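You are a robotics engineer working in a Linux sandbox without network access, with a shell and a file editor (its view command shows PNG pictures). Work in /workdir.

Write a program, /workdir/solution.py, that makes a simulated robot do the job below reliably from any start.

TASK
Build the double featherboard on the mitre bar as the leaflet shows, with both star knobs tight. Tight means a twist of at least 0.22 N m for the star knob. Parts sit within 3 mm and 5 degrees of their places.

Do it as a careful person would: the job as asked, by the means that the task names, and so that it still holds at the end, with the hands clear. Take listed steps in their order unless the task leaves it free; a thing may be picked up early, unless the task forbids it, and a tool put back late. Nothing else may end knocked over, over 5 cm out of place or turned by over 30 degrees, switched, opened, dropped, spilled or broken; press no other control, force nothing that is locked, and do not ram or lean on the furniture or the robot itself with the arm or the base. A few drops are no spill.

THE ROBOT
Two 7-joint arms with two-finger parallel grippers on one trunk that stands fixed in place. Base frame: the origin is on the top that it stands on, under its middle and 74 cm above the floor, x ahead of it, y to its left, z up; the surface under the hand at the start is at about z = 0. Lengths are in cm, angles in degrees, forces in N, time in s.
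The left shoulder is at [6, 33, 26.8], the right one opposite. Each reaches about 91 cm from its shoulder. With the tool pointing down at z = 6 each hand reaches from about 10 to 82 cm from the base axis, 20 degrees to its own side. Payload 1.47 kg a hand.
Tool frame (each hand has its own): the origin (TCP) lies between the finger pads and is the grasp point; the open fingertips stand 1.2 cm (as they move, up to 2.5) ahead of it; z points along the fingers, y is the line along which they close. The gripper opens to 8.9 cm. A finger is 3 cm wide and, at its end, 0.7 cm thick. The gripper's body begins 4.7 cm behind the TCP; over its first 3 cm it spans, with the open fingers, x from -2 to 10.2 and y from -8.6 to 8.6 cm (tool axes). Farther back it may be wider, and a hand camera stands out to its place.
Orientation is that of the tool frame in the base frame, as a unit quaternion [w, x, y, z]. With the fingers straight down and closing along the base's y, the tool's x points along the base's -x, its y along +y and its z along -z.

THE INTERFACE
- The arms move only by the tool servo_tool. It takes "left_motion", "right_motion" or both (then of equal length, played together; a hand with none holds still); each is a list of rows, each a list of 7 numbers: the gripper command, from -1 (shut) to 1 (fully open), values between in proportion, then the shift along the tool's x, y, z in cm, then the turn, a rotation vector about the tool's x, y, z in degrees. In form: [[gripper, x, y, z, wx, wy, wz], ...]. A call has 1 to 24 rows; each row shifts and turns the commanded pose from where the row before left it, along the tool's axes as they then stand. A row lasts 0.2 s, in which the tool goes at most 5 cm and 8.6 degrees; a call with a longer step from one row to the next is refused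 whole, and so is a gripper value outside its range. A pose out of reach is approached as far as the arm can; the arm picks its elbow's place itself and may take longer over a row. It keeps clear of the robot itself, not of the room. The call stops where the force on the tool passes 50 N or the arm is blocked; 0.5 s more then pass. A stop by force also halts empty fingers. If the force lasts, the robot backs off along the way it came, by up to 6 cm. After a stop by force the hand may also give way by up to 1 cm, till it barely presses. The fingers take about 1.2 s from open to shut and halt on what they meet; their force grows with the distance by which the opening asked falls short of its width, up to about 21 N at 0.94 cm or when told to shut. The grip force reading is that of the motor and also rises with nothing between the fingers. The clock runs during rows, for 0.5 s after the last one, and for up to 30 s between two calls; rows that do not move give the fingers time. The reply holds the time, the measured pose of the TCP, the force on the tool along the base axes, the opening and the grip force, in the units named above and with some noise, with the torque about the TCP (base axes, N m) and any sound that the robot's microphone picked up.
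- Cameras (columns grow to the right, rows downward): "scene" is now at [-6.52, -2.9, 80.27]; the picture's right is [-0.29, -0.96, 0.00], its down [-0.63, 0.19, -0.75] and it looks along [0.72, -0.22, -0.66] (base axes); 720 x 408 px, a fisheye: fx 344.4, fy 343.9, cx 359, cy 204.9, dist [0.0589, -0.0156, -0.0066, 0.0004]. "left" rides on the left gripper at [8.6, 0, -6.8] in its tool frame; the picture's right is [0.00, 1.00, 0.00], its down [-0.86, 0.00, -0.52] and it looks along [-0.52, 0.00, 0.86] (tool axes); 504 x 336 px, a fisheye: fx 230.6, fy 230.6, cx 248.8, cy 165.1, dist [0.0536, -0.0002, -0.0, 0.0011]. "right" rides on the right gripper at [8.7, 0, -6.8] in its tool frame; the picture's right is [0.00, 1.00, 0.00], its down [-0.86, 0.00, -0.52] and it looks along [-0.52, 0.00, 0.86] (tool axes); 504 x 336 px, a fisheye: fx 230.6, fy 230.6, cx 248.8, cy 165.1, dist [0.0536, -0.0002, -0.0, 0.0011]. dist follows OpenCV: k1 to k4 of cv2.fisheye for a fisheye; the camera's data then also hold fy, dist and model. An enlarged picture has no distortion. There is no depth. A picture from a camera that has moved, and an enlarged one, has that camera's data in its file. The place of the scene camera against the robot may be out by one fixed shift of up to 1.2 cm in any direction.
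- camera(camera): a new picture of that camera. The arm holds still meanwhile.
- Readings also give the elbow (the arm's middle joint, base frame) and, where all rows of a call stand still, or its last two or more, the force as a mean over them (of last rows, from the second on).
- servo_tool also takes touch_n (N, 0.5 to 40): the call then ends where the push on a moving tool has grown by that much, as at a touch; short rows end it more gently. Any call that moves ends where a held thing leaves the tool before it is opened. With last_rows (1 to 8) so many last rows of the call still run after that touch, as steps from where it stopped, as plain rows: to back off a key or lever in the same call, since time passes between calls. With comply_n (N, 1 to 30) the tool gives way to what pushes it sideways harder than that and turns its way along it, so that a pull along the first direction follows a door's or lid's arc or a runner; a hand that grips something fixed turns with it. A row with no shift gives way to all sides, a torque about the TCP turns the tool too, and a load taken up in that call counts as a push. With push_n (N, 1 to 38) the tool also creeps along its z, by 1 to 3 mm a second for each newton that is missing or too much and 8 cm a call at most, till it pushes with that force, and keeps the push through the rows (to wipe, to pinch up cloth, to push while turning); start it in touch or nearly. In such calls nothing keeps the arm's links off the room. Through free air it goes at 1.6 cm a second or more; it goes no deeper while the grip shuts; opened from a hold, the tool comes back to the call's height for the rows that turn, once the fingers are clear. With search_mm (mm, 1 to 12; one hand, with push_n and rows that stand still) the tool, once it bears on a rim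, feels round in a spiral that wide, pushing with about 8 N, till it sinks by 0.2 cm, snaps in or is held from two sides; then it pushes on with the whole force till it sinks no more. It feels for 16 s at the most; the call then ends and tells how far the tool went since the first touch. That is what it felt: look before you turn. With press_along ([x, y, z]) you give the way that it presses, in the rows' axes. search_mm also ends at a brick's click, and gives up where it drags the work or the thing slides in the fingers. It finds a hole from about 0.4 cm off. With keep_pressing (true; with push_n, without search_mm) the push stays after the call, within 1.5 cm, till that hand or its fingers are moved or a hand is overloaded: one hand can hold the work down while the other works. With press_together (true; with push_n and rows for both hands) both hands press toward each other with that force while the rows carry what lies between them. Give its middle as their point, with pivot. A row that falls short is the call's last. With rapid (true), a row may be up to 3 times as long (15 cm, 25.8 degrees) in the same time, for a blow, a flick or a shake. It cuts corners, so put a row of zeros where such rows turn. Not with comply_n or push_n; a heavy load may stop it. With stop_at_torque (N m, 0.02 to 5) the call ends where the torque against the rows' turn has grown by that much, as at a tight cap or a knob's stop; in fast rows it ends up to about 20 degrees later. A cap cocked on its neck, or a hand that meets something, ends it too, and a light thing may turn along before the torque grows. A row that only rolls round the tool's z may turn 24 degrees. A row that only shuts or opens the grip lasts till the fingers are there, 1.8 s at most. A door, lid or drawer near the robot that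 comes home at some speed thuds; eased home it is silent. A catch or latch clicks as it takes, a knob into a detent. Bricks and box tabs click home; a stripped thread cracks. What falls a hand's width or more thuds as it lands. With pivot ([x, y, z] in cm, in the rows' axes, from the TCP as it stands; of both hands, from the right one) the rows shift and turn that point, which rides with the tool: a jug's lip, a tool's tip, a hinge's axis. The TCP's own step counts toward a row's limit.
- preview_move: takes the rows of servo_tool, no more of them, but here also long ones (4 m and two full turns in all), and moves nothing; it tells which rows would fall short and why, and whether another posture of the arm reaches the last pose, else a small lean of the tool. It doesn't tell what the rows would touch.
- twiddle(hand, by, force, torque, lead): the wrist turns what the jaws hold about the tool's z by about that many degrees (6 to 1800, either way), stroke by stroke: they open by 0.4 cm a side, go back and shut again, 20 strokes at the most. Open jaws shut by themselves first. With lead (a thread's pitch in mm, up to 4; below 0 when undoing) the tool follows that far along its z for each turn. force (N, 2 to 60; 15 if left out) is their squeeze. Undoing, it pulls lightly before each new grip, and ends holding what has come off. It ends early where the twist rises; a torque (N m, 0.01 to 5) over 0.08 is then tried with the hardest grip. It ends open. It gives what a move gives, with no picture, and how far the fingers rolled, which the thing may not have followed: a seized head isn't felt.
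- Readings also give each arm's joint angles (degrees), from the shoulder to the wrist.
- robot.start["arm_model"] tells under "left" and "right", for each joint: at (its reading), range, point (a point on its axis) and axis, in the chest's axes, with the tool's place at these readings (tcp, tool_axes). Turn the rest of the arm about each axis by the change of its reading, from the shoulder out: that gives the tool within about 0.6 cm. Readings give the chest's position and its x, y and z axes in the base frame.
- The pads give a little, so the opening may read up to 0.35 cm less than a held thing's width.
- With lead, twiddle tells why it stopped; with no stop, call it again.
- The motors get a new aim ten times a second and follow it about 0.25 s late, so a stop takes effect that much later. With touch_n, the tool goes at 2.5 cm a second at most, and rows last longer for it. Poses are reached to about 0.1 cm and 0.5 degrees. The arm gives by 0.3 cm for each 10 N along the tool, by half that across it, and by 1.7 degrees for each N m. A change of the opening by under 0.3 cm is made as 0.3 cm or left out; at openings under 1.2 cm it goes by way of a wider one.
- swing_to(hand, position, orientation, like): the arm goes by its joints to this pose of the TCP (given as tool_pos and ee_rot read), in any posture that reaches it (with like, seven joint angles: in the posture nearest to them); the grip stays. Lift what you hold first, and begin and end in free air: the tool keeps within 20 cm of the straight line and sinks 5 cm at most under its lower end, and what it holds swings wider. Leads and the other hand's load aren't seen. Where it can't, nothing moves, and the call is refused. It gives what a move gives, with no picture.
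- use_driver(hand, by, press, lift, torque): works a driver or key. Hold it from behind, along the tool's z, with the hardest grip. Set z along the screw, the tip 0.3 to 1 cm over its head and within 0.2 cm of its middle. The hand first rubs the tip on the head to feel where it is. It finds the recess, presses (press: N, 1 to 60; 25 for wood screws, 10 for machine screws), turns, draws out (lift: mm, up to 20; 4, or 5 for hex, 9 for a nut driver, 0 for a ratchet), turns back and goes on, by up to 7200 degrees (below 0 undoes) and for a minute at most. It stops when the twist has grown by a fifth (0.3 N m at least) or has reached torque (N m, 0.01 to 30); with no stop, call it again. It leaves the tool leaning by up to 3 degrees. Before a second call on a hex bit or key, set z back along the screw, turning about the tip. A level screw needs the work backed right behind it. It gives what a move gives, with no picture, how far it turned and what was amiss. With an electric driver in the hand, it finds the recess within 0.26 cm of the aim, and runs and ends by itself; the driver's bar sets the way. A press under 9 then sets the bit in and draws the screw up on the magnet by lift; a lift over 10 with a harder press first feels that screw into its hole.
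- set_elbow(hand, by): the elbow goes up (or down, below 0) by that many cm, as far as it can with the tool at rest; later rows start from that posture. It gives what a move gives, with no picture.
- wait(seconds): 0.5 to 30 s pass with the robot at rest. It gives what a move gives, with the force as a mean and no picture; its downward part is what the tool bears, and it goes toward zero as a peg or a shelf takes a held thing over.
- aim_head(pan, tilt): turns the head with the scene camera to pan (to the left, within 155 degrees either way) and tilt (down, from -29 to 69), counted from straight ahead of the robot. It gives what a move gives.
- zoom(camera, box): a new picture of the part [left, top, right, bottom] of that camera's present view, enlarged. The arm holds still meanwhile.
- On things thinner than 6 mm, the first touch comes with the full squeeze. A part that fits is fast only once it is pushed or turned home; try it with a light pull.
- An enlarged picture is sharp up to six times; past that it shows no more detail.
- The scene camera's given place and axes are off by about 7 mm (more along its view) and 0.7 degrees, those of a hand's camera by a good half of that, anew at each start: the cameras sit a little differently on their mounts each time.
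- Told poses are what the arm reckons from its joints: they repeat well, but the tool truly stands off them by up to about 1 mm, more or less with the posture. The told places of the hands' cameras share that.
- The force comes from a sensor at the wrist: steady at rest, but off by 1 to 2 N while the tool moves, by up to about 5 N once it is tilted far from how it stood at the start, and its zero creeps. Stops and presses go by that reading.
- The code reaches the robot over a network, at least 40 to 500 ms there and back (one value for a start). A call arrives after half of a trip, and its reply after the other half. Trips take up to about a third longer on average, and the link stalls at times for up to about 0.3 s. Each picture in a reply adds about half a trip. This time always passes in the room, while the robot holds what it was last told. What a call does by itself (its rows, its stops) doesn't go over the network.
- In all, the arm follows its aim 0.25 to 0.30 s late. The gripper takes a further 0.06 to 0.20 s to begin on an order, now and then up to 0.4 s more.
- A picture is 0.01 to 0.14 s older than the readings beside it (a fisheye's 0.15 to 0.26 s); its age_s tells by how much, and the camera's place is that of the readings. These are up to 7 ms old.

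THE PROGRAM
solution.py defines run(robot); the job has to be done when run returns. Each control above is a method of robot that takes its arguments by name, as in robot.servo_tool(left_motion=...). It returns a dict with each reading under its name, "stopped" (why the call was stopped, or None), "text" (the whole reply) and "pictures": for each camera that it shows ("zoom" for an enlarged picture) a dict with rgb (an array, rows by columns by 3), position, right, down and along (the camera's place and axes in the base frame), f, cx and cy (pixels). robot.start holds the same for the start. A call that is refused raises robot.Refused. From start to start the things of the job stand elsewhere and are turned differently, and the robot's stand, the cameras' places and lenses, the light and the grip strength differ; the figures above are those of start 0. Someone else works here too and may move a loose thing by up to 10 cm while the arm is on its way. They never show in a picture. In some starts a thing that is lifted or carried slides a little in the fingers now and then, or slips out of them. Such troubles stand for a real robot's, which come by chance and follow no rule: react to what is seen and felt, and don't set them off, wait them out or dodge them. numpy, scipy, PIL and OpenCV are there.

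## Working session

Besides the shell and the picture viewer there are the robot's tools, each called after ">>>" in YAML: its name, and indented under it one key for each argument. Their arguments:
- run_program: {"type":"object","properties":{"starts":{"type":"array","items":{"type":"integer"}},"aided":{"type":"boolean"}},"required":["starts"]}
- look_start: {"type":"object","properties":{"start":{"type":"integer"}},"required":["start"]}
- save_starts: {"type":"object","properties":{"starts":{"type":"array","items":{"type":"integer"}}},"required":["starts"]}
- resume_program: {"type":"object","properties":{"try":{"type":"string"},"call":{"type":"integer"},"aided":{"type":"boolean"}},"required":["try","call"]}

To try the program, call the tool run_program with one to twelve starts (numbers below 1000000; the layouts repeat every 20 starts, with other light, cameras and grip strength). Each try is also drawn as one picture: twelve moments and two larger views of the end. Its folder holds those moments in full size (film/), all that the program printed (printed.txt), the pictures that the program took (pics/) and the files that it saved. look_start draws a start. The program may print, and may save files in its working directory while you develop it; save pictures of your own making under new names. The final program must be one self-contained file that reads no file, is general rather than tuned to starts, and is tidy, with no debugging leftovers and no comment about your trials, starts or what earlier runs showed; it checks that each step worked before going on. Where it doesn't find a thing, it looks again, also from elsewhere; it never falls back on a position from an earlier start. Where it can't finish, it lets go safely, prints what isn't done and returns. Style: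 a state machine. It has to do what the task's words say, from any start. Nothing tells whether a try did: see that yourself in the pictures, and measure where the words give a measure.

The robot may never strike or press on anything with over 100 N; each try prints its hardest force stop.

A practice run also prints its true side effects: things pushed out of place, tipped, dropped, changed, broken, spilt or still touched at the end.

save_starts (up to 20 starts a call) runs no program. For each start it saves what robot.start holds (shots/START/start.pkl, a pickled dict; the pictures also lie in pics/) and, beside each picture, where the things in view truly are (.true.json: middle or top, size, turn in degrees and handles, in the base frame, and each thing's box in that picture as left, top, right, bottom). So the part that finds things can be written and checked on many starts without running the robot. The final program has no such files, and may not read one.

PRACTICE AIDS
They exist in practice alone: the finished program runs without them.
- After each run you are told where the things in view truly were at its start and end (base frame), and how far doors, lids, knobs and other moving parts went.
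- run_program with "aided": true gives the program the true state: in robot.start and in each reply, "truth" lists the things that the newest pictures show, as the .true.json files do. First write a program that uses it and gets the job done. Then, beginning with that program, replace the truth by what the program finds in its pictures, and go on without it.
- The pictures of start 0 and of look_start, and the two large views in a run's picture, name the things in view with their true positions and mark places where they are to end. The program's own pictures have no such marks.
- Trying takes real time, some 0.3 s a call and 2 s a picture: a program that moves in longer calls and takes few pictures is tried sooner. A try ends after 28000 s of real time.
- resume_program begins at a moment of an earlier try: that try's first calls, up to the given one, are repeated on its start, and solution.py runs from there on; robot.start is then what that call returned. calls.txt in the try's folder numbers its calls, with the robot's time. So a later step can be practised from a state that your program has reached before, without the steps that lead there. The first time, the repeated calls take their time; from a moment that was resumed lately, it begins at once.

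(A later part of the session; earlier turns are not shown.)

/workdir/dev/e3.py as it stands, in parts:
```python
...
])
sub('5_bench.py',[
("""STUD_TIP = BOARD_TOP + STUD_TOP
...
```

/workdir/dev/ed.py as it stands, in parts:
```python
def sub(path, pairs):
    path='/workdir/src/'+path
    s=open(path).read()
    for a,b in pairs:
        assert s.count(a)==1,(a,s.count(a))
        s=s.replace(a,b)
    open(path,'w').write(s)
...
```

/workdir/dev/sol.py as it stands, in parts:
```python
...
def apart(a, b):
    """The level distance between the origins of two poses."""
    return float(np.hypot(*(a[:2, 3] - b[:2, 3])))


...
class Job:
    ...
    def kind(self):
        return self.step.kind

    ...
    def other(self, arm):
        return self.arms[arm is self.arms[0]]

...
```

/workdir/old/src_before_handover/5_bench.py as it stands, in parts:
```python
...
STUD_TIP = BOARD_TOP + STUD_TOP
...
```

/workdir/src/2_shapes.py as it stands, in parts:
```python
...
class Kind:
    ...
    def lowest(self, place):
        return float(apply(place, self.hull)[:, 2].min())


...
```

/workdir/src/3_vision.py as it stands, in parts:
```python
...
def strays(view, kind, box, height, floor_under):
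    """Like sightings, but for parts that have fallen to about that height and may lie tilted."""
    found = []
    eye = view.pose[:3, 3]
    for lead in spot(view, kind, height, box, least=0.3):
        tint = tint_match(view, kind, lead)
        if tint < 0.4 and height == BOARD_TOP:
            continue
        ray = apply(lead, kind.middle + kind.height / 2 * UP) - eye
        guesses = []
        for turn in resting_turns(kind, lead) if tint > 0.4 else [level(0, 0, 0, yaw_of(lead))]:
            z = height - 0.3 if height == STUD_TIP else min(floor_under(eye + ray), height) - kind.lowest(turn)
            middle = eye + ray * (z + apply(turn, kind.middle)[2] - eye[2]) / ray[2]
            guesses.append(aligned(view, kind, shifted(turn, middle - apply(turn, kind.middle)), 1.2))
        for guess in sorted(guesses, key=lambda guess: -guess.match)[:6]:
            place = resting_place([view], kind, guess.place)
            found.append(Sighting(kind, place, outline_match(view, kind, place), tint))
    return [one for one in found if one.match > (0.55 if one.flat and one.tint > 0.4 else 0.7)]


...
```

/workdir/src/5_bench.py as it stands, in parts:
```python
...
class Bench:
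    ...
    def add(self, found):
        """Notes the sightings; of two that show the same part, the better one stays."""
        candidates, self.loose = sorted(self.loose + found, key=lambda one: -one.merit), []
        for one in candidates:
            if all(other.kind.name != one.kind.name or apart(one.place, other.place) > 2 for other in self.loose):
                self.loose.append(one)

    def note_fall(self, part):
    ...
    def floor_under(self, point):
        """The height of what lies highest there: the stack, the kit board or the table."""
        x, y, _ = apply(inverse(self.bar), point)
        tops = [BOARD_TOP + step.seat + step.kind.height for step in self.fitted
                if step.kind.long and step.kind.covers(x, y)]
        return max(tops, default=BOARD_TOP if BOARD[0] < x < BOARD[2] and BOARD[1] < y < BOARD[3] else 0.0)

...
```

```bash
cd /workdir && cat src/6_job.py
```

```text
# ---------------------------------------------------------------- the job

THREAD_PITCH_MM = 1.25
KNOB_TORQUE = 0.35
LEAST_KNOB_TURN = 1400
MAX_RETRIES = 14
MAX_BUMPS = 2
MAX_SWING = 28.0
HAND_OVER = (40.0, 0.0, 30.0)
ARM_ERROR = 0.4     # how far a hand may stand off its readings, from one posture to the next
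CALIBRATION_VIEWS = ((-55, 3, 5), (40, -4, -5), (100, 4, -4), (155, -3, 5), (0, 4, 5), (0, -3, -6))
SEARCH_VIEWS = ((7, 26), (12, 9), (-6, 9), (-6, -9), (12, -9), (7, -26))
FEELING_OFFSETS = [(0, 0, 0)] * 2 + [radius * level(0, 0, 0, yaw + side)[:3, 1]
                                     for radius, gap in ((0.2, 60), (0.42, 30))
                                     for yaw in range(0, 180, gap) for side in (0, 180)]


class Job:
    """The state machine: each state is a method that returns the next one."""

    def __init__(self, robot):
        self.setbacks = (Setback, robot.Refused, ValueError, cv2.error)     # the last two: a fit broke down
        self.arms = [Arm(robot, "left"), Arm(robot, "right")]
        self.head = Head(robot)
        self.bench = Bench()
        self.retries = 0                # since the last part was fitted
        self.arm = None                 # the arm at work
        self.studs_seen_by = None       # the arm that has measured them since they were last touched
        self.part = None                # the part being fetched or held
        self.grip = None                # its pose in the tool's frame
        self.sight_error = np.zeros(3)  # what the hand's camera adds to that pose
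        self.hanging_force = 0.0        # what the wrist reads while it hangs free
        self.misses = 0                 # times it came down on the studs' tips
        self.felt_tips = STUD_TIP       # their height, by this arm's readings
        self.lifted = False             # it has left the spot where it lay
        self.home = False               # it was felt to be seated, or tight
        self.turned = 0.0               # how far a knob has been screwed on

    def run(self):
        state = self.find_bar
        while state:
            try:
                state = state()
            except self.setbacks as setback:
                state = self.retry(self.recover, setback)

    def retry(self, state, reason):
        print(reason)
        self.retries += 1
        hopeless = self.retries > MAX_RETRIES or sum(arm.bumps for arm in self.arms) > MAX_BUMPS
        return self.give_up if hopeless else state

    @property
    def step(self):
        return self.bench.todo[0]

    @property
    def kind(self):
        return self.step.kind

    # ---- helpers

    def park(self, arm):
        """Takes a hand out of the way, its camera turned away from the other hand."""
        x, y = self.bench.bar[:2, 3]
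        arm.travel(pointing_down((max(x + 7, 35), y + PARKING * arm.outward, 24), -90 * arm.outward))

    def other(self, arm):
        return self.arms[arm is self.arms[0]]

    def use(self, arm):
        self.park(self.other(arm))
        self.arm = arm

    def use_arm_near(self, place):
        side = place[1, 3] - self.bench.bar[1, 3]
        self.use(self.arms[0 if side > 8 or (side > -8 and place[1, 3] > 6) else 1])

    def stand_over_bar(self, turn=0):
        arm = self.arm
        yaw = self.bench.work_yaw(arm) + turn * arm.outward
        arm.jaws(FULL_OPENING)
        arm.travel(pointing_down((*arm.bar[:2, 3], CLEAR_Z + 1), yaw))

    def measure_studs(self):
        """Renews this arm's idea of the bar's pose from the studs that have no knob yet."""
        capped = [step.y for step in self.bench.fitted if step.kind is KNOB]
        for turn in (0, 50, 100):
            self.stand_over_bar(turn)
            if self.sees_studs([y for y in STUDS if y not in capped]):
                self.studs_seen_by = self.arm
                return
        if self.kind not in self.bench.last_seen:    # else the part that fell may lie on their tips
            raise Setback("the studs are not where they were")

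    def sees_studs(self, studs):
        """Looks for these studs' tips and, if they show, moves the arm's idea of the bar to suit."""
        arm, tips = self.arm, stud_tips(self.step.seat + 1.0, studs)
        view = arm.look(apply(arm.bar, tips.top[:, :3]), 1.6)
        seen = best_fit(view, tips, arm.bar, (0.15, 0.15, 0, 0, 0, 0.6 if len(studs) > 1 else 0), ARM_ERROR)
        if seen.match > 0.45:
            arm.bar = seen.place
        return seen.match > 0.45

    def descend(self, grasp):
        """Brings the open fingers close over a part, feeling for anything in their way."""
        arm = self.arm
        if apart(arm.aim, grasp.near) > 1 or angle_between(arm.aim, grasp.tool) > 8:
            arm.travel(grasp.over)
        arm.jaws(grasp.opening)
        if arm.aim[2, 3] > max(grasp.near[2, 3], CLEAR_Z) + 1:
            arm.go(at_height(grasp.near, max(grasp.near[2, 3], CLEAR_Z)))
        if arm.move(grasp.near, 2.5, touch_n=6.0):
            self.bench.failed_grasps.append(grasp)
            raise Setback(f"something is in the way to the {self.kind.name}")

    def check_hold(self):
        if not self.arm.holds(self.kind):
            raise Setback(f"the {self.kind.name} slipped in the fingers or out of them")

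    def held(self):
        return self.arm.tool @ self.grip

    def look_in_hand(self, way, slack):
        """The part's pose in the tool's frame as the hand's camera sees it, or None."""
        arm, kind = self.arm, self.part.kind
        view = arm.look(apply(self.held(), kind.hull), 0.8)
        self.check_hold()
        view.pose = arm.camera @ arm.mount
        seen = held_place(view, kind, shifted(self.grip, self.sight_error), way, slack)
        return shifted(seen.place, -self.sight_error) if seen.match > 0.4 else None

    def renew_grip(self):
        """Looks whether the part has slid down or swung in the fingers; tells whether it showed."""
        seen = self.look_in_hand(-UP @ self.arm.tool[:3, :3], 0.02)
        if seen is not None:
            self.grip = seen
        return seen is not None

    def tool_over(self, height):
        """The tool pose that holds the part level over its place, its underside at that height."""
        arm, kind = self.arm, self.kind
        place = at_height(arm.bar @ self.step.place, height) @ pose(FEELING_OFFSETS[self.misses])
        yaw = self.bench.work_yaw(arm) + (120 if kind is KNOB and arm.side == "left" else 0)
        turn = wrapped(yaw - yaw_of(place @ inverse(self.grip)))
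        if kind.long:
            turn = kind.period * round(turn / kind.period)
        return place @ level(0, 0, 0, turn) @ inverse(self.grip)

    def convey(self, target, speed):
        """Moves the held part through free air."""
        stopped = self.arm.move(target, speed)
        self.part.place = self.held()
        self.check_hold()
        if stopped:
            raise Setback(f"carrying the {self.kind.name} was stopped: {stopped}")

    def lift_to(self, height, speed):
        rise = height - self.part.kind.lowest(self.held())
        if rise > 0.1:
            self.convey(shifted(self.arm.aim, rise * UP), speed)

    def bring_over(self, height, speed):
        for target in self.arm.way_to(self.tool_over(height)):
            self.convey(target, speed)

    def sink_to(self, height, speed, force):
        """Lowers the held part's underside to that height; tells whether it touched on the way."""
        drop = self.held()[2, 3] - height
        touched = self.arm.move(shifted(self.arm.aim, -drop * UP), speed, touch_n=force)
        self.check_hold()
        return bool(touched)

    def on_studs(self):
        """Whether the held part is clearly below the studs' tips, as far as the stack leaves room."""
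        place = self.held()
        depth = np.clip((STUD_TOP - self.step.seat - MAX_OVERHANG) / 2, 0.3, 0.8)
        return apart(place, self.arm.bar @ self.step.place) < 0.9 and place[2, 3] < STUD_TIP - depth

    def let_go(self):
        """Opens the fingers a little and draws them off the part."""
        arm = self.arm
        if arm.command < -0.9:
            arm.jaws(arm.opening + 1.2)
        if arm.aim[2, 3] < CLEAR_Z:
            arm.move(arm.aim @ pose((0, 0, -2.5)) if tilt_of(arm.aim) < 150 else arm.aim, 4.0)
            arm.rise(CLEAR_Z + 1, 6.0)

    # ---- states: getting ready

    def find_bar(self):
        """Looks for the mitre bar, with the head turned several ways if need be."""
        box = (12, -32, 52, 32)
        for pan, tilt in ((0, 62), (20, 60), (-20, 60)):
            self.head.turn(pan, tilt)
            found = sightings(self.head.look(box), BAR, box, [BOARD_TOP], slack=1.0)
            if found:
                x, y = found[0].place[:2, 3]
                self.bench.bar = level(x, y, BOARD_TOP, wrapped(yaw_of(found[0].place), 180))
                return self.calibrate
            for arm in self.arms:
                arm.travel(pointing_down((38, 36 * arm.outward, 30), 90 * arm.outward))
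        raise Setback("the mitre bar is not in sight")

    def calibrate(self):
        """Learns how a hand's camera truly sits, from views of the bar from several sides."""
        bench, arm = self.bench, next((arm for arm in self.arms if arm.bar is None), None)
        if arm is None:
            return self.survey
        self.use(arm)
        arm.jaws(FULL_OPENING)
        views, bars, cameras = [], [], []
        for turn, x, y in CALIBRATION_VIEWS:
            arm.travel(pointing_down(apply(at_height(bench.bar, TRAVEL_Z), (x, y, 0)),
                                     bench.work_yaw(arm) + (turn + 7 * self.retries) * arm.outward))
            view = arm.look(apply(bench.bar, BAR.hull), 1.5)
            found = sightings(view, BAR, box_round(bench.bar, 4), BOARD_TOP + np.array([-1, 0, 1]), 1.0)
            if found:
                place = fit([view], BAR, found[0].place, (0.3, 0.3, 0.3, 0.7, 0.7, 1), (0.2, 0.1))[0]
                views.append(view)
                bars.append(place @ level(0, 0, 0, 0 if place[:3, 1] @ bench.bar[:3, 1] > 0 else 180))
                cameras.append(inverse(arm.tool) @ view.told)
        if len(views) < 5:
            raise Setback("the hand's camera does not see the mitre bar well")
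        mount, bar = mount_from(views, bars)
        for view in views:
            view.pose = view.told @ mount
        bar, change = fit(views, BAR, bar, (0.2, 0.2, 0, 0, 0, 0.3), (0.15, 0.08, 0.05), (0.2,) * 6)
        if np.median([outline_match(view, BAR, bar) for view in views]) < 0.6:
            raise Setback("the views of the mitre bar do not agree")
        arm.camera = frame(np.mean(cameras, 0)[:3, :3], np.mean(cameras, 0)[:3, 3])
        arm.mount, arm.bar, bench.bar = mount @ change, bar, bar
        return self.calibrate

    def survey(self):
        """Notes where the loose parts lie, from the head with both arms out of the way."""
        bench = self.bench
        for arm in self.arms:
            self.park(arm)
        self.head.turn(0, 62)
        if not bench.fitted:
            view = self.head.look(box_round(bench.bar, 14))
            for found in sightings(view, BAR, box_round(bench.bar, 4), [BOARD_TOP], 0.3)[:1]:
                seen = level(*found.place[:3, 3], wrapped(yaw_of(found.place), 180))
                self.head.mount = inverse(view.told) @ bench.bar @ inverse(seen) @ view.pose
        bench.loose = []
        views = [(self.head.look(box), box) for box in bench.halves()]
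        for view, box in views:
            bench.add(bench.loose_in(view, {step.kind for step in bench.todo}, box))
        known = [one for one in bench.loose if one.kind is self.kind and one.match > 0.75]
        if len(known) < sum(step.kind is self.kind for step in bench.todo):
            for view, box in views:
                bench.add(bench.loose_in(view, [self.kind], box, fallen=True))
        return self.choose

    # ---- states: fetching a part

    def choose(self):
        """Picks the leaflet's next part, the arm on its side and, of two studs, the farther."""
        bench = self.bench
        known = [one for one in bench.loose if one.kind in self.kind.forms]
        if not known:
            return self.search
        self.part = likeliest(known, bench.bar)
        pair = [step for step in bench.todo if step.kind is self.kind]
        pair.sort(key=lambda step: -apart(bench.bar @ step.place, self.part.place))
        bench.todo[:len(pair)] = pair
        self.use_arm_near(self.part.place)
        if self.studs_seen_by is not self.arm:
            self.measure_studs()
        return self.approach

    def search(self):
        """Looks with the hands' cameras where the part was last known to be, then all over the board."""
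        bench = self.bench
        spots = [bench.last_seen[self.kind]] if self.kind in bench.last_seen else []
        for place in spots + [bench.bar @ pose((x, y, 0)) for x, y in SEARCH_VIEWS]:
            self.use_arm_near(place)
            over = pointing_down((*place[:2, 3], TRAVEL_Z + 3), bench.work_yaw(self.arm) + 20 * self.retries)
            if self.arm.posture(over) is not None:
                self.arm.jaws(FULL_OPENING)
                self.arm.travel(over)
                box = box_round(over, 14)
                found = bench.loose_in(self.arm.look(box_corners(box)), [self.kind], box, fallen=True)
                if found:
                    bench.add(found)
                    return self.choose
        bench.false_leads = []
        self.retries += 2
        raise Setback(f"no loose {self.kind.name} is in sight")

    def approach(self):
        """Goes over the part and measures it from high up and from close by."""
        arm, kind, part, bench = self.arm, self.kind, self.part, self.bench
        arm.travel(bench.view_of(arm, part))
        arm.jaws(FULL_OPENING)
        found = []
        for margin in (1.5, 12.0):
            box = box_round(part.place, margin)
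            far = arm.look(apply(part.place, kind.hull), margin + 1)
            seen = bench.loose_in(far, [kind], box)
            if not seen or seen[0].match < 0.8 or kind in bench.last_seen:
                seen = bench.loose_in(far, [kind], box, fallen=True)
            found = seen or found
            if found and found[0].match > 0.7:
                break
        if not found:
            bench.false_leads.append(replace(part))
            return self.retry(self.survey, f"the {kind.name} is no longer where it was")
        expected, best = part.place, likeliest(found, part.place)
        part.kind, part.place = best.kind, best.place
        if apart(part.place, expected) > 2.5:
            return self.retry(self.choose, f"the {kind.name} has moved")
        self.descend(bench.grasp_for(arm, part))
        seen = close_place(far, arm.look(apply(part.place, kind.hull), 0.8), part)
        if seen.match < 0.4:
            bench.false_leads.append(replace(part))
            return self.retry(self.approach, f"the {kind.name} does not lie as it seemed")
        part.place = seen.place
        return self.grasp

    def grasp(self):
        """Closes the fingers on the part, which centres it, and notes how it looks in them."""
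        arm, kind, part = self.arm, self.kind, self.part
        grasp = self.bench.grasp_for(arm, part)
        self.descend(grasp)
        touched = arm.move(grasp.tool, 2.0, touch_n=4.0)
        if not touched or arm.aim[2, 3] < grasp.tool[2, 3] + 0.15:
            arm.jaws(0.0)
        if not arm.holds(kind):
            self.bench.failed_grasps.append(grasp)
            self.let_go()
            return self.retry(self.approach, f"the fingers did not get hold of the {kind.name}")
        self.bench.add_stand(part)
        grip = inverse(arm.tool) @ part.place
        self.grip, self.sight_error = shifted(grip, (0, -apply(grip, kind.middle)[1], 0)), np.zeros(3)
        self.lifted, self.home, self.misses, self.turned = True, False, 0, 0.0
        if tilt_of(part.place) > MAX_TILT:
            return self.retry(self.set_down, f"the {kind.name} has to be stood up")
        if part.kind is not kind:
            return self.retry(self.turn_over, f"the {kind.name} lies upside down")
        seen = self.look_in_hand((1, 0, 0), 0.1)
        if seen is not None:
            self.sight_error = np.clip(seen[:3, 3] - self.grip[:3, 3], -0.06, 0.06) * (1, 0, 1)
            self.grip = shifted(seen, -self.sight_error)
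        return self.carry

    def carry(self):
        """Brings the part over the studs; where there is room it stays low, in case it should fall."""
        arm = self.arm
        low_way, height = self.bench.route(self.part, arm.bar @ self.step.place)
        self.convey(shifted(arm.aim, 1.5 * UP), 3.0)
        if np.linalg.norm(low_way) > 3:
            self.lift_to(LOW_CARRY, 6.0)
            self.convey(shifted(arm.aim, low_way), 8.0)
        self.lift_to(height, 8.0)
        self.bring_over(height, 10.0)
        return self.enter

    # ---- states: fitting a part

    def enter(self):
        """Lines the part up as it now sits in the fingers and feels it onto the studs' tips."""
        if not self.renew_grip() and self.retries < MAX_RETRIES / 2:
            raise Setback(f"the {self.kind.name} does not sit in the fingers as it was taken")
        if tilt_of(self.grip) < 180 - MAX_SWING:
            raise Setback(f"the {self.kind.name} has swung in the fingers")
        self.hanging_force = self.arm.value("ft_force")[2]
        self.bring_over(STUD_TIP + 1.0, 3.0)
        touched = self.sink_to(STUD_TIP - 1.2, 0.7, 5.0)
        self.felt_tips = self.held()[2, 3] if touched else STUD_TIP
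        if self.kind is KNOB:
            return self.start_thread if touched else self.miss
        return self.lower if self.on_studs() else self.miss

    def miss(self):
        """Lifts the part off the tips for another try, a little to one side."""
        self.lift_to(STUD_TIP + 1.5, 3.0)
        if self.misses + 1 == len(FEELING_OFFSETS):
            raise Setback(f"the {self.kind.name} does not go onto the studs")
        self.misses += 1
        return self.sight_stud if self.misses == 1 else self.enter

    def sight_stud(self):
        """Holds the part aside to see a stud from this very posture, on which the arm's errors depend."""
        arm = self.arm
        to_camera = unit(((arm.tool @ arm.camera)[:3, 3] - self.held()[:3, 3]) * (1, 1, 0))
        stud = self.step.y or max(STUDS, key=lambda y: y * arm.bar[:3, 1] @ to_camera)
        self.convey(shifted(arm.aim, 4.0 * (arm.bar[:3, 0] if self.kind.long else -to_camera)), 5.0)
        arm.bar = at_height(arm.bar, self.felt_tips - STUD_TOP)
        self.sees_studs([stud])
        arm.bar = at_height(arm.bar, BOARD_TOP)
        return self.enter

    def lower(self):
        """Slides the part down the studs until it or the fingertips meet the stack."""
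        seat = BOARD_TOP + self.step.seat
        for _ in range(3):
            tips = finger_corners(self.arm.tool, self.kind.width)[:, 2].min()
            stop = seat + max(self.held()[2, 3] - tips, 0)
            if self.held()[2, 3] < stop + 0.6 or not self.sink_to(stop + 0.4, 2.5, 8.0):
                self.sink_to(seat - 0.3, 0.4, 3.0)
            if self.held()[2, 3] < stop + 0.3:
                self.home = True
                return self.verify
            self.renew_grip()
        raise Setback(f"the {self.kind.name} sticks on the studs")

    def start_thread(self):
        """Turns the knob into its first thread and tries it with a light pull before letting go."""
        arm = self.arm
        rows = [np.r_[0, 0, 0, -8.0 * self.grip[:3, 2]]] * 24
        arm.servo(rows, push_n=4.0, pivot=self.grip[:3, 3].tolist(), stop_at_torque=0.15)
        arm.aim = start = arm.tool
        for _ in range(8):
            arm.move(shifted(arm.aim, 0.1 * UP), 0.5)
            arm.rest(3)
            self.check_hold()
            if arm.value("ft_force")[2] < self.hanging_force - 2.0:
                arm.move(shifted(arm.aim, -0.1 * UP), 0.5)
                self.part.place = self.held()
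                return self.tighten
            if arm.tool[2, 3] > start[2, 3] + 0.3:
                break
        return self.miss

    def tighten(self):
        """Takes the knob squarely on the stud's axis and screws it down until the twist rises."""
        arm, knob = self.arm, self.part.place
        arm.jaws(KNOB.width + 1.2)
        yaw = yaw_of(arm.aim) + wrapped(yaw_of(knob) + 90 - yaw_of(arm.aim), KNOB.period)
        tool = pointing_down((*(arm.bar @ self.step.place)[:2, 3],
                              knob[2, 3] + KNOB.grip_z + fingertips(KNOB.width)), yaw)
        arm.go(at_height(tool, max(tool[2, 3], arm.aim[2, 3])), 4.0)
        arm.move(tool, 2.0, touch_n=4.0)
        stopped = None
        while not stopped and self.turned < 3 * LEAST_KNOB_TURN:
            stopped = arm.twiddle(by=1080, lead=THREAD_PITCH_MM, torque=KNOB_TORQUE)
            self.turned += max(abs(arm.reading.get("fingers rolled", 0.0)), 0 if stopped else 360)
        if "torque" not in (stopped or ""):
            raise Setback(f"the star knob does not get tight: {stopped or 'it keeps turning'}")
        if self.turned < LEAST_KNOB_TURN:
            arm.twiddle(by=-self.turned - 360, lead=-THREAD_PITCH_MM)
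            self.turned = 0.0
            raise Setback("the star knob binds before it is down")
        self.home = True
        return self.verify

    def verify(self):
        """Lets go and looks from over the bar whether the part lies in its place."""
        arm, kind, bench = self.arm, self.kind, self.bench
        self.let_go()
        self.studs_seen_by = None
        for turn in (0, 70) if self.home else (0,):
            self.stand_over_bar(turn)
            if not self.home and kind is not KNOB:
                self.sees_studs(STUDS)
            place = arm.bar @ self.step.place
            seen = fitted_place(arm.look(apply(place, kind.hull), 0.8), kind, place, ARM_ERROR * self.home)
            if seen.match > 0.45:
                break
        else:
            self.lifted = False
            bench.note_fall(self.part)
            return self.choose
        if kind is KNOB and not self.home:
            self.part.place = seen.place
            return self.tighten
        print(f"{kind.name} fitted")
        bench.fitted.append(bench.todo.pop(0))
        bench.loose.remove(self.part)
        bench.failed_grasps = []
        self.lifted, self.retries = False, 0
        if not bench.todo:
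            return self.finish
        self.measure_studs()
        return self.choose

    # ---- states: trouble and the end

    def turn_over(self):
        """Passes a comb that is upside down to the other hand, which takes it from its top side."""
        giver, taker, kind = self.arm, self.other(self.arm), self.kind
        self.lift_to(CLEAR_Z, 4.0)
        self.renew_grip()
        giver.travel(giver.facing(HAND_OVER, kind.width))
        self.part.place = self.held()
        self.check_hold()
        along = apply(inverse(self.grip), (0, 0, fingertips(kind.width)))[1]
        beside = (kind.grip_x, along - np.copysign(4.0, along), kind.height - kind.grip_z)
        tool = taker.facing(apply(self.held(), beside), kind.width)
        taker.jaws(kind.width + 2.0)
        taker.travel(tool @ pose((0, 0, -8)))
        if not taker.move(tool, 2.5, touch_n=6.0):
            taker.jaws(0.0)
        if taker.holds(kind):
            self.part.kind, self.part.place = kind, self.held() @ pose((0, 0, kind.height), (180, 0, 0))
            self.arm, self.grip = taker, inverse(taker.tool) @ self.part.place
        idle = self.other(self.arm)
        idle.jaws(kind.width + 2.0)
        idle.go(idle.aim @ pose((0, 0, -10)), 5.0)
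        return self.set_down

    def set_down(self):
        """Puts the held part on a free spot of the board, to take it afresh."""
        arm = self.arm
        self.use(arm)
        tool = self.bench.rest_for(arm, self.part, self.grip)
        arm.rise(arm.aim[2, 3] + 2.0, 3.0)
        arm.travel(shifted(tool, 2.5 * UP))
        arm.move(shifted(tool, -0.8 * UP), 1.0, touch_n=3.0)
        self.part.place, self.lifted = self.held(), False
        self.let_go()
        return self.choose

    def recover(self):
        """After a setback: finds out what the hand holds and carries on from there."""
        if self.arm and self.arm.loaded():
            return self.verify if self.on_studs() else self.set_down
        if self.lifted:
            return self.verify
        if self.arm:
            self.let_go()
        return self.survey if all(arm.bar is not None for arm in self.arms) else self.find_bar

    def finish(self):
        self.clear_hands()
        print("the featherboard is built")

    def give_up(self):
        with suppress(*self.setbacks):
            if self.arm and self.arm.loaded() and not self.on_studs():
                self.set_down()
        self.clear_hands()
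        print("not done:", ", ".join(step.kind.name for step in self.bench.todo))

    def clear_hands(self):
        with suppress(*self.setbacks):
            if self.arm:
                if self.arm.loaded():
                    self.arm.move(at_height(self.arm.aim, 3.0), 2.0, touch_n=3.0)
                self.let_go()
                for arm in self.arms:
                    self.park(arm)


def run(robot):
    Job(robot).run()
```

```bash
cd /workdir && sed -n 1,110p src/3_vision.py; cat dev/t_hung.py dev/fslip.py dev/flib.py dev/build.sh dev/show.sh
```

```text
# ---------------------------------------------------------------- seeing

def sample(image, uv):
    """The image at the pixel positions uv, of shape (rows, columns, 2); zero outside."""
    return cv2.remap(image, uv.astype(np.float32), None, cv2.INTER_LINEAR)


def edge_field(image, blur, floor):
    """Per pixel, the edge's doubled angle as a vector whose length nears 1 on a clear edge."""
    smooth = cv2.GaussianBlur(image, (0, 0), blur)
    gx = cv2.Sobel(smooth, cv2.CV_32F, 1, 0, scale=0.125)
    gy = cv2.Sobel(smooth, cv2.CV_32F, 0, 1, scale=0.125)
    energy = (gx * gx + gy * gy).sum(2)
    noise = max(floor ** 2, 4.0 * float(np.percentile(energy[::3, ::3], 35)))
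    return np.dstack([(gx * gx - gy * gy).sum(2), (2 * gx * gy).sum(2)]) / (energy + noise)[..., None]


def doubled(directions):
    """The doubled angle of the normals of plane directions, as in edge_field."""
    x, y = np.moveaxis(unit(directions), -1, 0)
    return np.stack([y * y - x * x, -2 * x * y], -1)


class View:
    """A picture and the camera that took it; mount corrects the camera's told pose."""

    def __init__(self, picture, mount=np.eye(4)):
        self.picture = picture
        self.told = frame(np.array([picture[k] for k in ("right", "down", "along")]).T,
                          picture["position"])
        self.pose = self.told @ mount
        self.fields = {}

    @cached_property
    def image(self):
        return np.log(self.picture["rgb"].astype(np.float32) + 15.0)

    @cached_property
    def smooth(self):
        return cv2.GaussianBlur(self.image, (0, 0), 0.9)

    def field(self, place, slack):
        """The edge field, blurred so that it forgives a miss of about slack at that place."""
        blur = max(1.3, round(2 * slack * float(self.scale(place[:3, 3]))) / 2)
        if blur not in self.fields:
            self.fields[blur] = edge_field(self.image, blur, 0.0104 / blur)
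        return self.fields[blur]

    def pixels(self, local):
        """Where points, given in the camera's axes, show in the picture."""
        p = self.picture
        if "dist" in p:
            radius = np.maximum(np.hypot(local[..., 0], local[..., 1]), 1e-9)
            angle = np.minimum(np.arctan2(radius, local[..., 2]), 1.5)
            scale = angle * np.polyval([*p["dist"][::-1], 1.0], angle ** 2) / radius
        else:
            scale = 1.0 / np.maximum(local[..., 2], 1e-3)
        return local[..., :2] * scale[..., None] * (p["f"], p.get("fy", p["f"])) + (p["cx"], p["cy"])

    def project(self, points):
        return self.pixels(apply(inverse(self.pose), points))

    def inside(self, uv, margin=3.0):
        size = np.array(self.picture["rgb"].shape[1::-1])
        return np.all((uv >= margin) & (uv <= size - 1 - margin), axis=-1)

    def scale(self, points):
        """Pixels per cm at these points."""
        return self.picture["f"] / np.linalg.norm(points - self.pose[:3, 3], axis=-1)

    def edges(self, kind, place):
        """A part's edges from here: points of the part, their pixels and their directions."""
        edges = kind.edges(apply(inverse(place), self.pose[:3, 3]))
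        uv = self.project(apply(place, edges[:, :3]))
        along = self.project(apply(place, edges[:, :3] + 0.01 * edges[:, 3:])) - uv
        return edges[:, :3], uv, unit(along)


def outline_match(view, kind, place):
    """How well the picture's edges run along those of a part at this place, up to 1."""
    _, uv, along = view.edges(kind, place)
    seen = max(view.inside(uv).sum(), 0.7 * len(uv))
    return float((sample(view.field(place, 0.04), uv[None])[0] * doubled(along)).sum() / seen)


def tint_match(view, kind, place):
    """How far a part's face stands out from its surround in its own colour, about 1 if clearly."""
    tints = []
    for points in (kind.face, kind.surround):
        uv = view.project(apply(place, points))
        uv = uv[view.inside(uv)]
        if len(uv) < 5:
            return 0.0
        tints.append(np.median(sample(view.smooth, uv[None])[0] @ kind.tint))
    return float(tints[0] - tints[1])


def nearest_edges(view, kind, place, reach):
    """Pairs the part's edges with the picture's within reach: points, pixels, normals, weights."""
    points, uv, along = view.edges(kind, place)
    scale = view.scale(apply(place, points))
    normal = along[:, ::-1] * (1, -1)
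    span = max(2.5, reach * float(scale.mean()))
    offsets = np.arange(-np.ceil(span) - 1, np.ceil(span) + 1.25, 0.5)
    line = uv[:, None] + offsets[:, None] * normal[:, None]
    profile = sum(sample(view.smooth, line + side * along[:, None]) for side in (-1.5, 0.0, 1.5))
    slope = np.linalg.norm(profile[:, 2:] - profile[:, :-2], axis=2) / 3
    before, middle, after = slope[:, :-2], slope[:, 1:-1], slope[:, 2:]
    offsets = offsets[2:-2]
    merit = np.sqrt(middle) * np.exp(-1.5 * (offsets / span) ** 2)
from util import *
import time
R=Run('043_start7401')
b=Bench(); b.bar=R.arm(198)[2]; print(b.bar[2,3], repr(apply(b.bar,[(0,0,STUD_TOP)])[0,2]), repr(STUD_TIP)); b.fitted=b.todo[:3]; b.todo=b.todo[3:]
for n in (198,199):
    t=time.time(); v=R.view(n); f=b.loose_in(v,[MAPLE],box_round(level(29,-3,0),1.5 if n==198 else 12),fallen=True)
    print(n,[(one.kind is MAPLE,P(one.place),round(one.match,2)) for one in f],time.time()-t)

# release a long part on the move, d cm short of its place
_DONE=set(); _RNG=[None]; _STOP_ODD=True
def _truth(j):
    r=j.arm.robot.camera(camera='scene')
    return [(t['name'][:6],t['centre'],t['yaw'],t['tilt']) for t in r['truth'] if t['name']==j.kind.name]
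def _slip(j):
    if _RNG[0] is None:
        _RNG[0]=np.random.default_rng(int(j.arms[0].lens.picture['rgb'].astype(int).sum())%100000)
        if _RNG[0].random()<0.55: _DONE.add(WALNUT)
    if not j.kind.long or j.kind in _DONE: return
    _DONE.add(j.kind); arm=j.arm; d=_RNG[0].uniform(0,5.0)
    low_way,height=j.bench.route(j.part,arm.bar@j.step.place)
    j.convey(shifted(arm.aim,1.5*UP),3.0)
    if np.linalg.norm(low_way)>3:
        j.lift_to(LOW_CARRY,6.0); j.convey(shifted(arm.aim,low_way),8.0)
    j.lift_to(height,8.0)
    goal=j.tool_over(height); way=goal[:3,3]-arm.aim[:3,3]; u=unit(way)
    j.convey(shifted(goal,-(d+4)*u),10.0)
    step=np.r_[2.0*u@arm.aim[:3,:3],0,0,0]; g=2*(j.kind.width+1.5)/FULL_OPENING-1
    rows=[[-1.0,*step]]*2+[[g,*(step*min(d/2,1))]]+[[g,0,0,0,0,0,0]]*6
    arm.call('servo_tool',**{arm.side+'_motion':[[float(v) for v in r] for r in rows]}); arm.aim=arm.tool; arm.command=g
    j.part.place=j.held()
    arm.move(shifted(arm.aim,4*UP),6.0); arm.jaws(0.0)
    t=_truth(j); _print('DROP %.1f'%d,t); _note('DROP',d,str(t))
    if _STOP_ODD and t and 40<t[0][3]<(140 if j.kind is STRAP else 181): return j.finish
    j.check_hold()
_FAULTS['carry']=_slip
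_FAULTS['choose']=lambda j: j.finish if len(j.bench.fitted)>=5 else None
def _stop_after(n):
    _FAULTS['choose']=lambda j: j.finish if len(j.bench.fitted)>=n else None
_PLAN={}   # fitted count -> list of faults, one per attempt
def _next(j,kinds):
    q=_PLAN.get(len(j.bench.fitted),[])
    return q.pop(0) if q and q[0][0] in kinds else None
def _carry(j):
    f=_next(j,('drop',))
    if f:
        _,xy,height,turn=f; arm=j.arm
        j.convey(shifted(arm.aim,1.5*UP),3.0); j.lift_to(max(height,6.3),8.0)
        h=j.held(); goal=apply(j.bench.bar,(*xy,0)) if xy else h[:3,3]
        t=nudged(arm.aim,np.r_[goal[:2]-h[:2,3],0,0,0,0])
        t=t@pose(turn=turn); t=shifted(t,(max(height,6.3)-j.kind.lowest(t@j.grip))*UP); j.convey(t,8.0)
        j.convey(shifted(t,(height-j.kind.lowest(t@j.grip))*UP),4.0)
        arm.jaws(arm.opening+1.0); arm.rest(3); arm.move(shifted(arm.aim,4*UP),6.0); arm.jaws(0.0); _note('FORCED DROP'); j.check_hold()
_FAULTS['carry']=_carry
_BIAS=[None]
def _enter(j):
    if _BIAS[0] is not None: j.arm.bar=shifted(j.arm.bar,-_BIAS[0]); _BIAS[0]=None
    f=_next(j,('bias','fall'))
    if f:
        _BIAS[0]=np.r_[f[1],0.0]; j.arm.bar=shifted(j.arm.bar,_BIAS[0]); _note('FORCED',f)
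        if f[0]=='fall':
            j.bring_over(STUD_TIP+1.0,3.0); j.arm.bar=shifted(j.arm.bar,-_BIAS[0]); _BIAS[0]=None
            j.arm.jaws(j.arm.opening+1.0); j.arm.rest(3); j.arm.move(shifted(j.arm.aim,4*UP),6.0); j.arm.jaws(0.0); j.check_hold()
_FAULTS['enter']=_enter
def _unbias(j):
    if _BIAS[0] is not None: j.arm.bar=shifted(j.arm.bar,-_BIAS[0]); _BIAS[0]=None
_FAULTS['verify']=_unbias; _FAULTS['tighten']=_unbias
#!/bin/bash
# build.sh            -> clean solution.py
# build.sh dev [run/job_N.pkl|-] [faults.py] -> with logging tail, resume state and faults
cd /workdir; cat src/[0-9]_*.py > solution.py; cp solution.py dev/sol.py
[ -n "$1" ] && cat dev/tail.py >> solution.py
if [ -n "$2" ] && [ "$2" != "-" ]; then python3 -c "
import sys,zlib,base64,re
print('_RESUME=(%s,%r)'%(re.search(r'job_(\d+)',sys.argv[1]).group(1),base64.b64encode(zlib.compress(open(sys.argv[1],'rb').read())).decode()))" "$2" >> solution.py; fi
[ -n "$3" ] && cat "$3" >> solution.py
python3 -m py_compile solution.py && python3 -m pyflakes dev/sol.py 2>/dev/null; true
#!/bin/bash
# compact log of a run
d=$(ls -d /workdir/runs/$1* | head -1)
grep -v "resting <.*\[[-0-9.]*\]$\|studs <\| held <\| sunk \|> carry\|> grasp\|> lower\|> enter\|> approach\|> verify\|> recover\|> choose\|calibrated" $d/log.txt | sed "s/{'fallen': True}/F/; s/-0\.0 /0 /g; s/ 0\.0 / 0 /g; s/|0\.0 /|0 /g" | cut -c1-${2:-170}
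```

```bash
cd /workdir/dev && cat > e4.py <<'EOF'
from ed import sub
sub('3_vision.py',[("""            z = height - 0.3 if height == STUD_TIP else min(floor_under(eye + ray), height) - kind.lowest(turn)
""","""            lying = min(floor_under(eye + ray), height) - kind.lowest(turn)
            z = height - 0.3 if height > STUD_TIP - 0.1 else lying
""")])
sub('5_bench.py',[("""            if all(other.kind.name != one.kind.name or apart(one.place, other.place) > 2 for other in self.loose):
                self.loose.append(one)
""","""            alike = [other for other in self.loose if other.kind.name == one.kind.name]
            if all(apart(one.place, other.place) > 2 for other in alike):
                self.loose.append(one)
""")])
EOF
cat ed.py | head -20; python3 e4.py; cd ..; dev/build.sh; cd dev; python3 t_hung.py; cat tail.py; cat util.py
```

```text
def sub(path, pairs):
    path='/workdir/src/'+path
    s=open(path).read()
    for a,b in pairs:
        assert s.count(a)==1,(a,s.count(a))
        s=s.replace(a,b)
    open(path,'w').write(s)
def between(path,a,b,new):
    path='/workdir/src/'+path
    s=open(path).read(); assert s.count(a)==1,a; i=s.index(a); j=s.index(b,i); open(path,'w').write(s[:i]+new+s[j:])
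2.0 np.float64(10.229999999999999) 10.23
198 [(True, array([28.436, -3.012,  9.649,  0.105, 31.984, -0.088]), 0.98)] 8.739015579223633
199 [(True, array([28.438, -3.004,  9.601, -0.156, 31.496, -0.071]), 0.93)] 10.76101016998291


# ======== DEV ONLY
import pickle as _pk, io as _io, zlib as _z, base64 as _b64, time as _time
def _fmt(x):
    if isinstance(x,np.ndarray) and x.shape==(4,4):
        r=turn_of(x) if x[2,2]>-0.3 else turn_of(pose(turn=(0,180,0))@x)
        return '<%.2f %.2f %.2f|%.1f %.1f %.1f>'%(*x[:3,3],*r)
    if isinstance(x,Sighting): return '%s%s m%.2f t%.2f'%(x.kind.name[:6]+'~'*(_KINDS.index(x.kind)>6),_fmt(x.place),x.match,x.tint)
    if isinstance(x,(float,np.floating)): return '%.2f'%x
    if isinstance(x,(list,tuple,np.ndarray)): return '['+' '.join(_fmt(v) for v in x)+']'
    return str(x).replace('\n',' | ')
_LOG=open('log.txt','w'); _STATE=[]; _N=[0]; _J=[None]; _print=print
def _note(*things):
    j=_J[0]
    _print('  #%d'%_N[0],*[_fmt(t) for t in things],file=_LOG,flush=True)
    _STATE.append((_N[0],[(t.kind.name,t.place,t.match) if isinstance(t,Sighting) else _fmt(t) if isinstance(t,list) else t for t in things],{a.side:(a.mount,a.camera,a.bar) for a in j.arms},j.arm and j.arm.side))
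    _pk.dump(_STATE,open('state.pkl','wb'))
Job.note=lambda self,*t:_note(*t)
def print(*a,**k):
    _print('#%d'%_N[0],*a,file=_LOG,flush=True)
    if not str(a[0]).endswith('fitted'): _print(*[str(x)[:110] for x in a])
_KINDS=[BAR,WALNUT,MAPLE,STRAP,SPACER,WASHER,KNOB,WALNUT.forms[1],MAPLE.forms[1]]
def _enc(o):
    if isinstance(o,Kind): return ('@k',_KINDS.index(o))
    if isinstance(o,_Spy): return ('@r',)
    if isinstance(o,np.ndarray): return ('@z',o.shape) if o.size>20000 else ('@a',o.tolist())
    if isinstance(o,(np.floating,np.integer)): return o.item()
    if isinstance(o,dict): return ('@d',[(_enc(k),_enc(v)) for k,v in o.items() if k not in('truth','image','smooth','field','setbacks')])
    if isinstance(o,(list,tuple)): return [_enc(v) for v in o]
    if isinstance(o,Arm) and _enc.seen.get(id(o)): return ('@arm',o.side)
    if type(o).__name__ in ('Job','Arm','Head','Bench','View','Step','Sighting','Grasp'):
        _enc.seen[id(o)]=1; return ('@o',type(o).__name__,_enc(o.__dict__))
    return o
def _dec(o,robot,arms):
    if isinstance(o,list): return [_dec(v,robot,arms) for v in o]
    if not isinstance(o,tuple): return o
    if o[0]=='@k': return _KINDS[o[1]]
    if o[0]=='@r': return robot
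    if o[0]=='@z': return np.zeros(o[1],np.uint8)
    if o[0]=='@a': return np.array(o[1])
    if o[0]=='@d': return {_dec(k,robot,arms):_dec(v,robot,arms) for k,v in o[1]}
    if o[0]=='@arm': return arms[o[1]]
    x=object.__new__(globals()[o[1]]); x.__dict__.update(_dec(o[2],robot,arms))
    if o[1]=='Arm': arms[x.side]=x
    return x
def _wrap(owner,name,after):
    f=getattr(owner,name) if owner else globals()[name]
    def g(*a,**k):
        r=f(*a,**k); after(r,*a,**k); return r
    g.__name__=name
    if owner: setattr(owner,name,g)
    else: globals()[name]=g
_wrap(Bench,'loose_in',lambda r,*a,**k:_note('loose',k or '',r))
_wrap(Bench,'grasp_for',lambda r,*a:_note('grasp_for',r.tool,r.opening) if tilt_of(r.tool)<178 else None)
_wrap(Bench,'rest_for',lambda r,*a:_note('rest_for',r))
_wrap(None,'resting_place',lambda r,v,kind,g:_note('resting',r,[outline_match(x,kind,r) for x in v]))
_wrap(None,'fitted_place',lambda r,v,kind,p,sl:_note('verify',inverse(p)@r.place,r.match,'absent:',[_fp(v,s.kind,_J[0].arm.bar@s.place).match for s in _J[0].bench.todo[1:2]]))
_fp=lambda v,k,p,f=fitted_place.__closure__:[c.cell_contents for c in f if getattr(c.cell_contents,'__name__','')=='fitted_place'][0](v,k,p,0)
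_wrap(None,'held_place',lambda r,v,kind,*a:_note('held',_J[0].grip,shifted(r.place,-_J[0].sight_error),r.match,kind.name[:6],'ref' if a[-1]>0.05 else ''))
_wrap(Job,'sees_studs',lambda r,j,st:_note('studs',j.arm.bar,r,st,_M[0]))
_M=[0]
_wrap(None,'best_fit',lambda r,*a:_M.__setitem__(0,r.match))
_wrap(Job,'sink_to',lambda r,j,*a:_note('sunk',j.held()[2,3],'seat',BOARD_TOP+j.step.seat,r,j.arm.value('ft_force')))
_wrap(Job,'calibrate',lambda r,j:_note('calibrated',j.arm.bar,j.arm.mount))
_wrap(Job,'tighten',lambda r,j:_note('tight',j.turned))
def _state(name):
    f=getattr(Job,name)
    def g(self):
        if name=='choose':
            _enc.seen={}; _pk.dump(_enc(self),open('job_%d.pkl'%_N[0],'wb'))
        _print('#%d'%_N[0],'>',name,self.bench.todo and self.kind.name if name=='choose' else '',file=_LOG,flush=True)
        hook=_FAULTS.get(name)
        return (hook and hook(self)) or f(self)
    g.__name__=name; setattr(Job,name,g)
for _n in 'find_bar survey choose search approach grasp carry enter miss sight_stud lower start_thread tighten verify turn_over set_down recover finish give_up'.split(): _state(_n)
class _Spy:
    def __init__(s,r): s._r=r; s.start=r.start; s.Refused=r.Refused; s.elbow=0; s.f=open('trace.txt','w')
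    def __getattr__(s,n):
        def f(**k):
            r=getattr(s._r,n)(**k); _N[0]+=1
            if 'left_elbow' in r:
                h=k.get('hand') or ('left' if 'left_motion' in k else 'right')
                s.elbow=max(s.elbow,r['left_elbow'][1]) if _N[0]>8 else 0
                _print(_N[0],n,h,r['t'],r[h+'_tool_pos'],'F',r[h+'_ft_force'],'T',r[h+'_wrist_torque'],'w',r[h+'_gripper_width'],'e',r[h+'_elbow'][1],'j4',r[h+'_joint angles'][3],'j7',r[h+'_joint angles'][6],'g',r[h+'_finger_force'],(r['stopped'] or '')[:160],[l[:200] for l in r['text'].split('\n') if not l.startswith(('t:','left_','right_','chest','head pan','stopped')) and 'joints allow' not in l] or '',file=s.f,flush=True)
            else: _print(_N[0],n,k,file=s.f,flush=True)
            if 'truth' in r and n=='zoom': _print('   truth',[(t['name'],t['centre'],t['yaw'],t['tilt']) for t in r['truth'] if 'board' not in t['name']],file=s.f,flush=True)
            return r
        return f
_FAULTS={}; _RESUME=None
def run(robot):
    s=_Spy(robot)
    if _RESUME:
        _N[0]=_RESUME[0]; j=_dec(_pk.loads(_z.decompress(_b64.b64decode(_RESUME[1]))),s,{}); Job.find_bar=Job.choose
        for a in j.arms: a.__dict__.setdefault('bumps',0)
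        j.setbacks=(Setback,s.Refused)
        j.bench.__dict__.update({k:v for k,v in Bench().__dict__.items() if k not in j.bench.__dict__})
    else: j=Job(s)
    _J[0]=j; j.run(); print('max left elbow y',s.elbow)
import json,glob,sys,numpy as np,cv2
from PIL import Image
sys.path.insert(0,'/workdir/dev')
from sol import *
np.set_printoptions(precision=3,suppress=True,linewidth=160)
def load(f):
    f=f[:-4] if f.endswith('.png') else f
    d=json.load(open(f+'.json')); d['rgb']=np.array(Image.open(f+'.png').convert('RGB')); return d
def draw(view,items,sc=1.0,crop=False,gain=1.0):
    im=cv2.resize(np.clip(view.picture['rgb']*gain,0,255).astype(np.uint8),None,fx=sc,fy=sc,interpolation=cv2.INTER_CUBIC)
    for kind,place in items:
        _,uv,_=view.edges(kind,place)
        for u in (uv+.5)*sc-.5:
            if 0<=u[0]<im.shape[1]-1 and 0<=u[1]<im.shape[0]-1: cv2.circle(im,(int(u[0]*16),int(u[1]*16)),10,(0,255,0),-1,cv2.LINE_AA,4)
    return im
def sheet(ims,cols,out='/workdir/pics/a.png'):
    h=max(i.shape[0] for i in ims); w=max(i.shape[1] for i in ims); W=np.zeros((h*((len(ims)+cols-1)//cols),w*cols,3),np.uint8)
    for k,i in enumerate(ims): W[(k//cols)*h:(k//cols)*h+i.shape[0],(k%cols)*w:(k%cols)*w+i.shape[1]]=i
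    Image.fromarray(W).save(out)
def P(p): return np.r_[p[:3,3],turn_of(p)]
import pickle,re
class Run:
    def __init__(s,name):
        s.R=glob.glob('/workdir/runs/'+name+'*')[0]+'/'
        calls=[int(l.split()[0]) for l in open(s.R+'trace.txt') if re.match(r'\d+ zoom',l)]
        files=sorted(glob.glob(s.R+'pics/*_zoom.png'),key=lambda f:int(f.split('/')[-1].split('_')[0]))
        s.file=dict(zip(calls,files[-len(calls):])); s.S=pickle.load(open(s.R+'state.pkl','rb'))
        s.side={int(l.split()[0]):re.search(r"'camera': '(\w+)'",l).group(1) for l in open(s.R+'trace.txt') if re.match(r'\d+ zoom',l)}
    def arm(s,n):
        side=s.side[n]; c=[a[side] for m,_,a,_ in s.S if a[side][2] is not None and m<=n] or [a[side] for m,_,a,_ in s.S if a[side][2] is not None]
        return c[-1]
    def view(s,n): return View(load(s.file[n]),s.arm(n)[0] if s.side[n]!='scene' else np.eye(4))
    def tool(s,n): return s.view(n).told@inverse(s.arm(n)[1])
    def notes(s,key): return [(n,th) for n,th,_,_ in s.S if th[0]==key]
```

```bash
cd /workdir && sed -i 's/_STOP_ODD=True/_STOP_ODD=False/' dev/fslip.py && dev/build.sh dev - dev/fslip.py; cat dev/t_ho.py
```

```text
from util import *
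import pickle,types
st=pickle.load(open(glob.glob('/workdir/shots/*/start.pkl')[0],'rb'))
rob=types.SimpleNamespace(start=st)
for side in ('left','right'):
    a=Arm(rob,side); print(side,a.model['range'])
    for x,z in ((38,30),(42,30)):
      for lean in (70,90,110):
        for y in (2,10):
            t=pointing_down((x,y*a.outward,z),90*a.outward)@leaning(lean)
            q=a.posture(t); print(x,z,lean,y,t[:3,2].round(1),None if q is None else (q.round(0),a.chain(q)[1].round(0)))
R=Run('043_start7401'); ims=[]
for n,th in R.notes('loose')[8:14]: print(n,th)
ks=[n for n in sorted(R.file) if n>180][:6]; print(ks)
sheet([draw(R.view(n),[],0.8) for n in ks],3)
```

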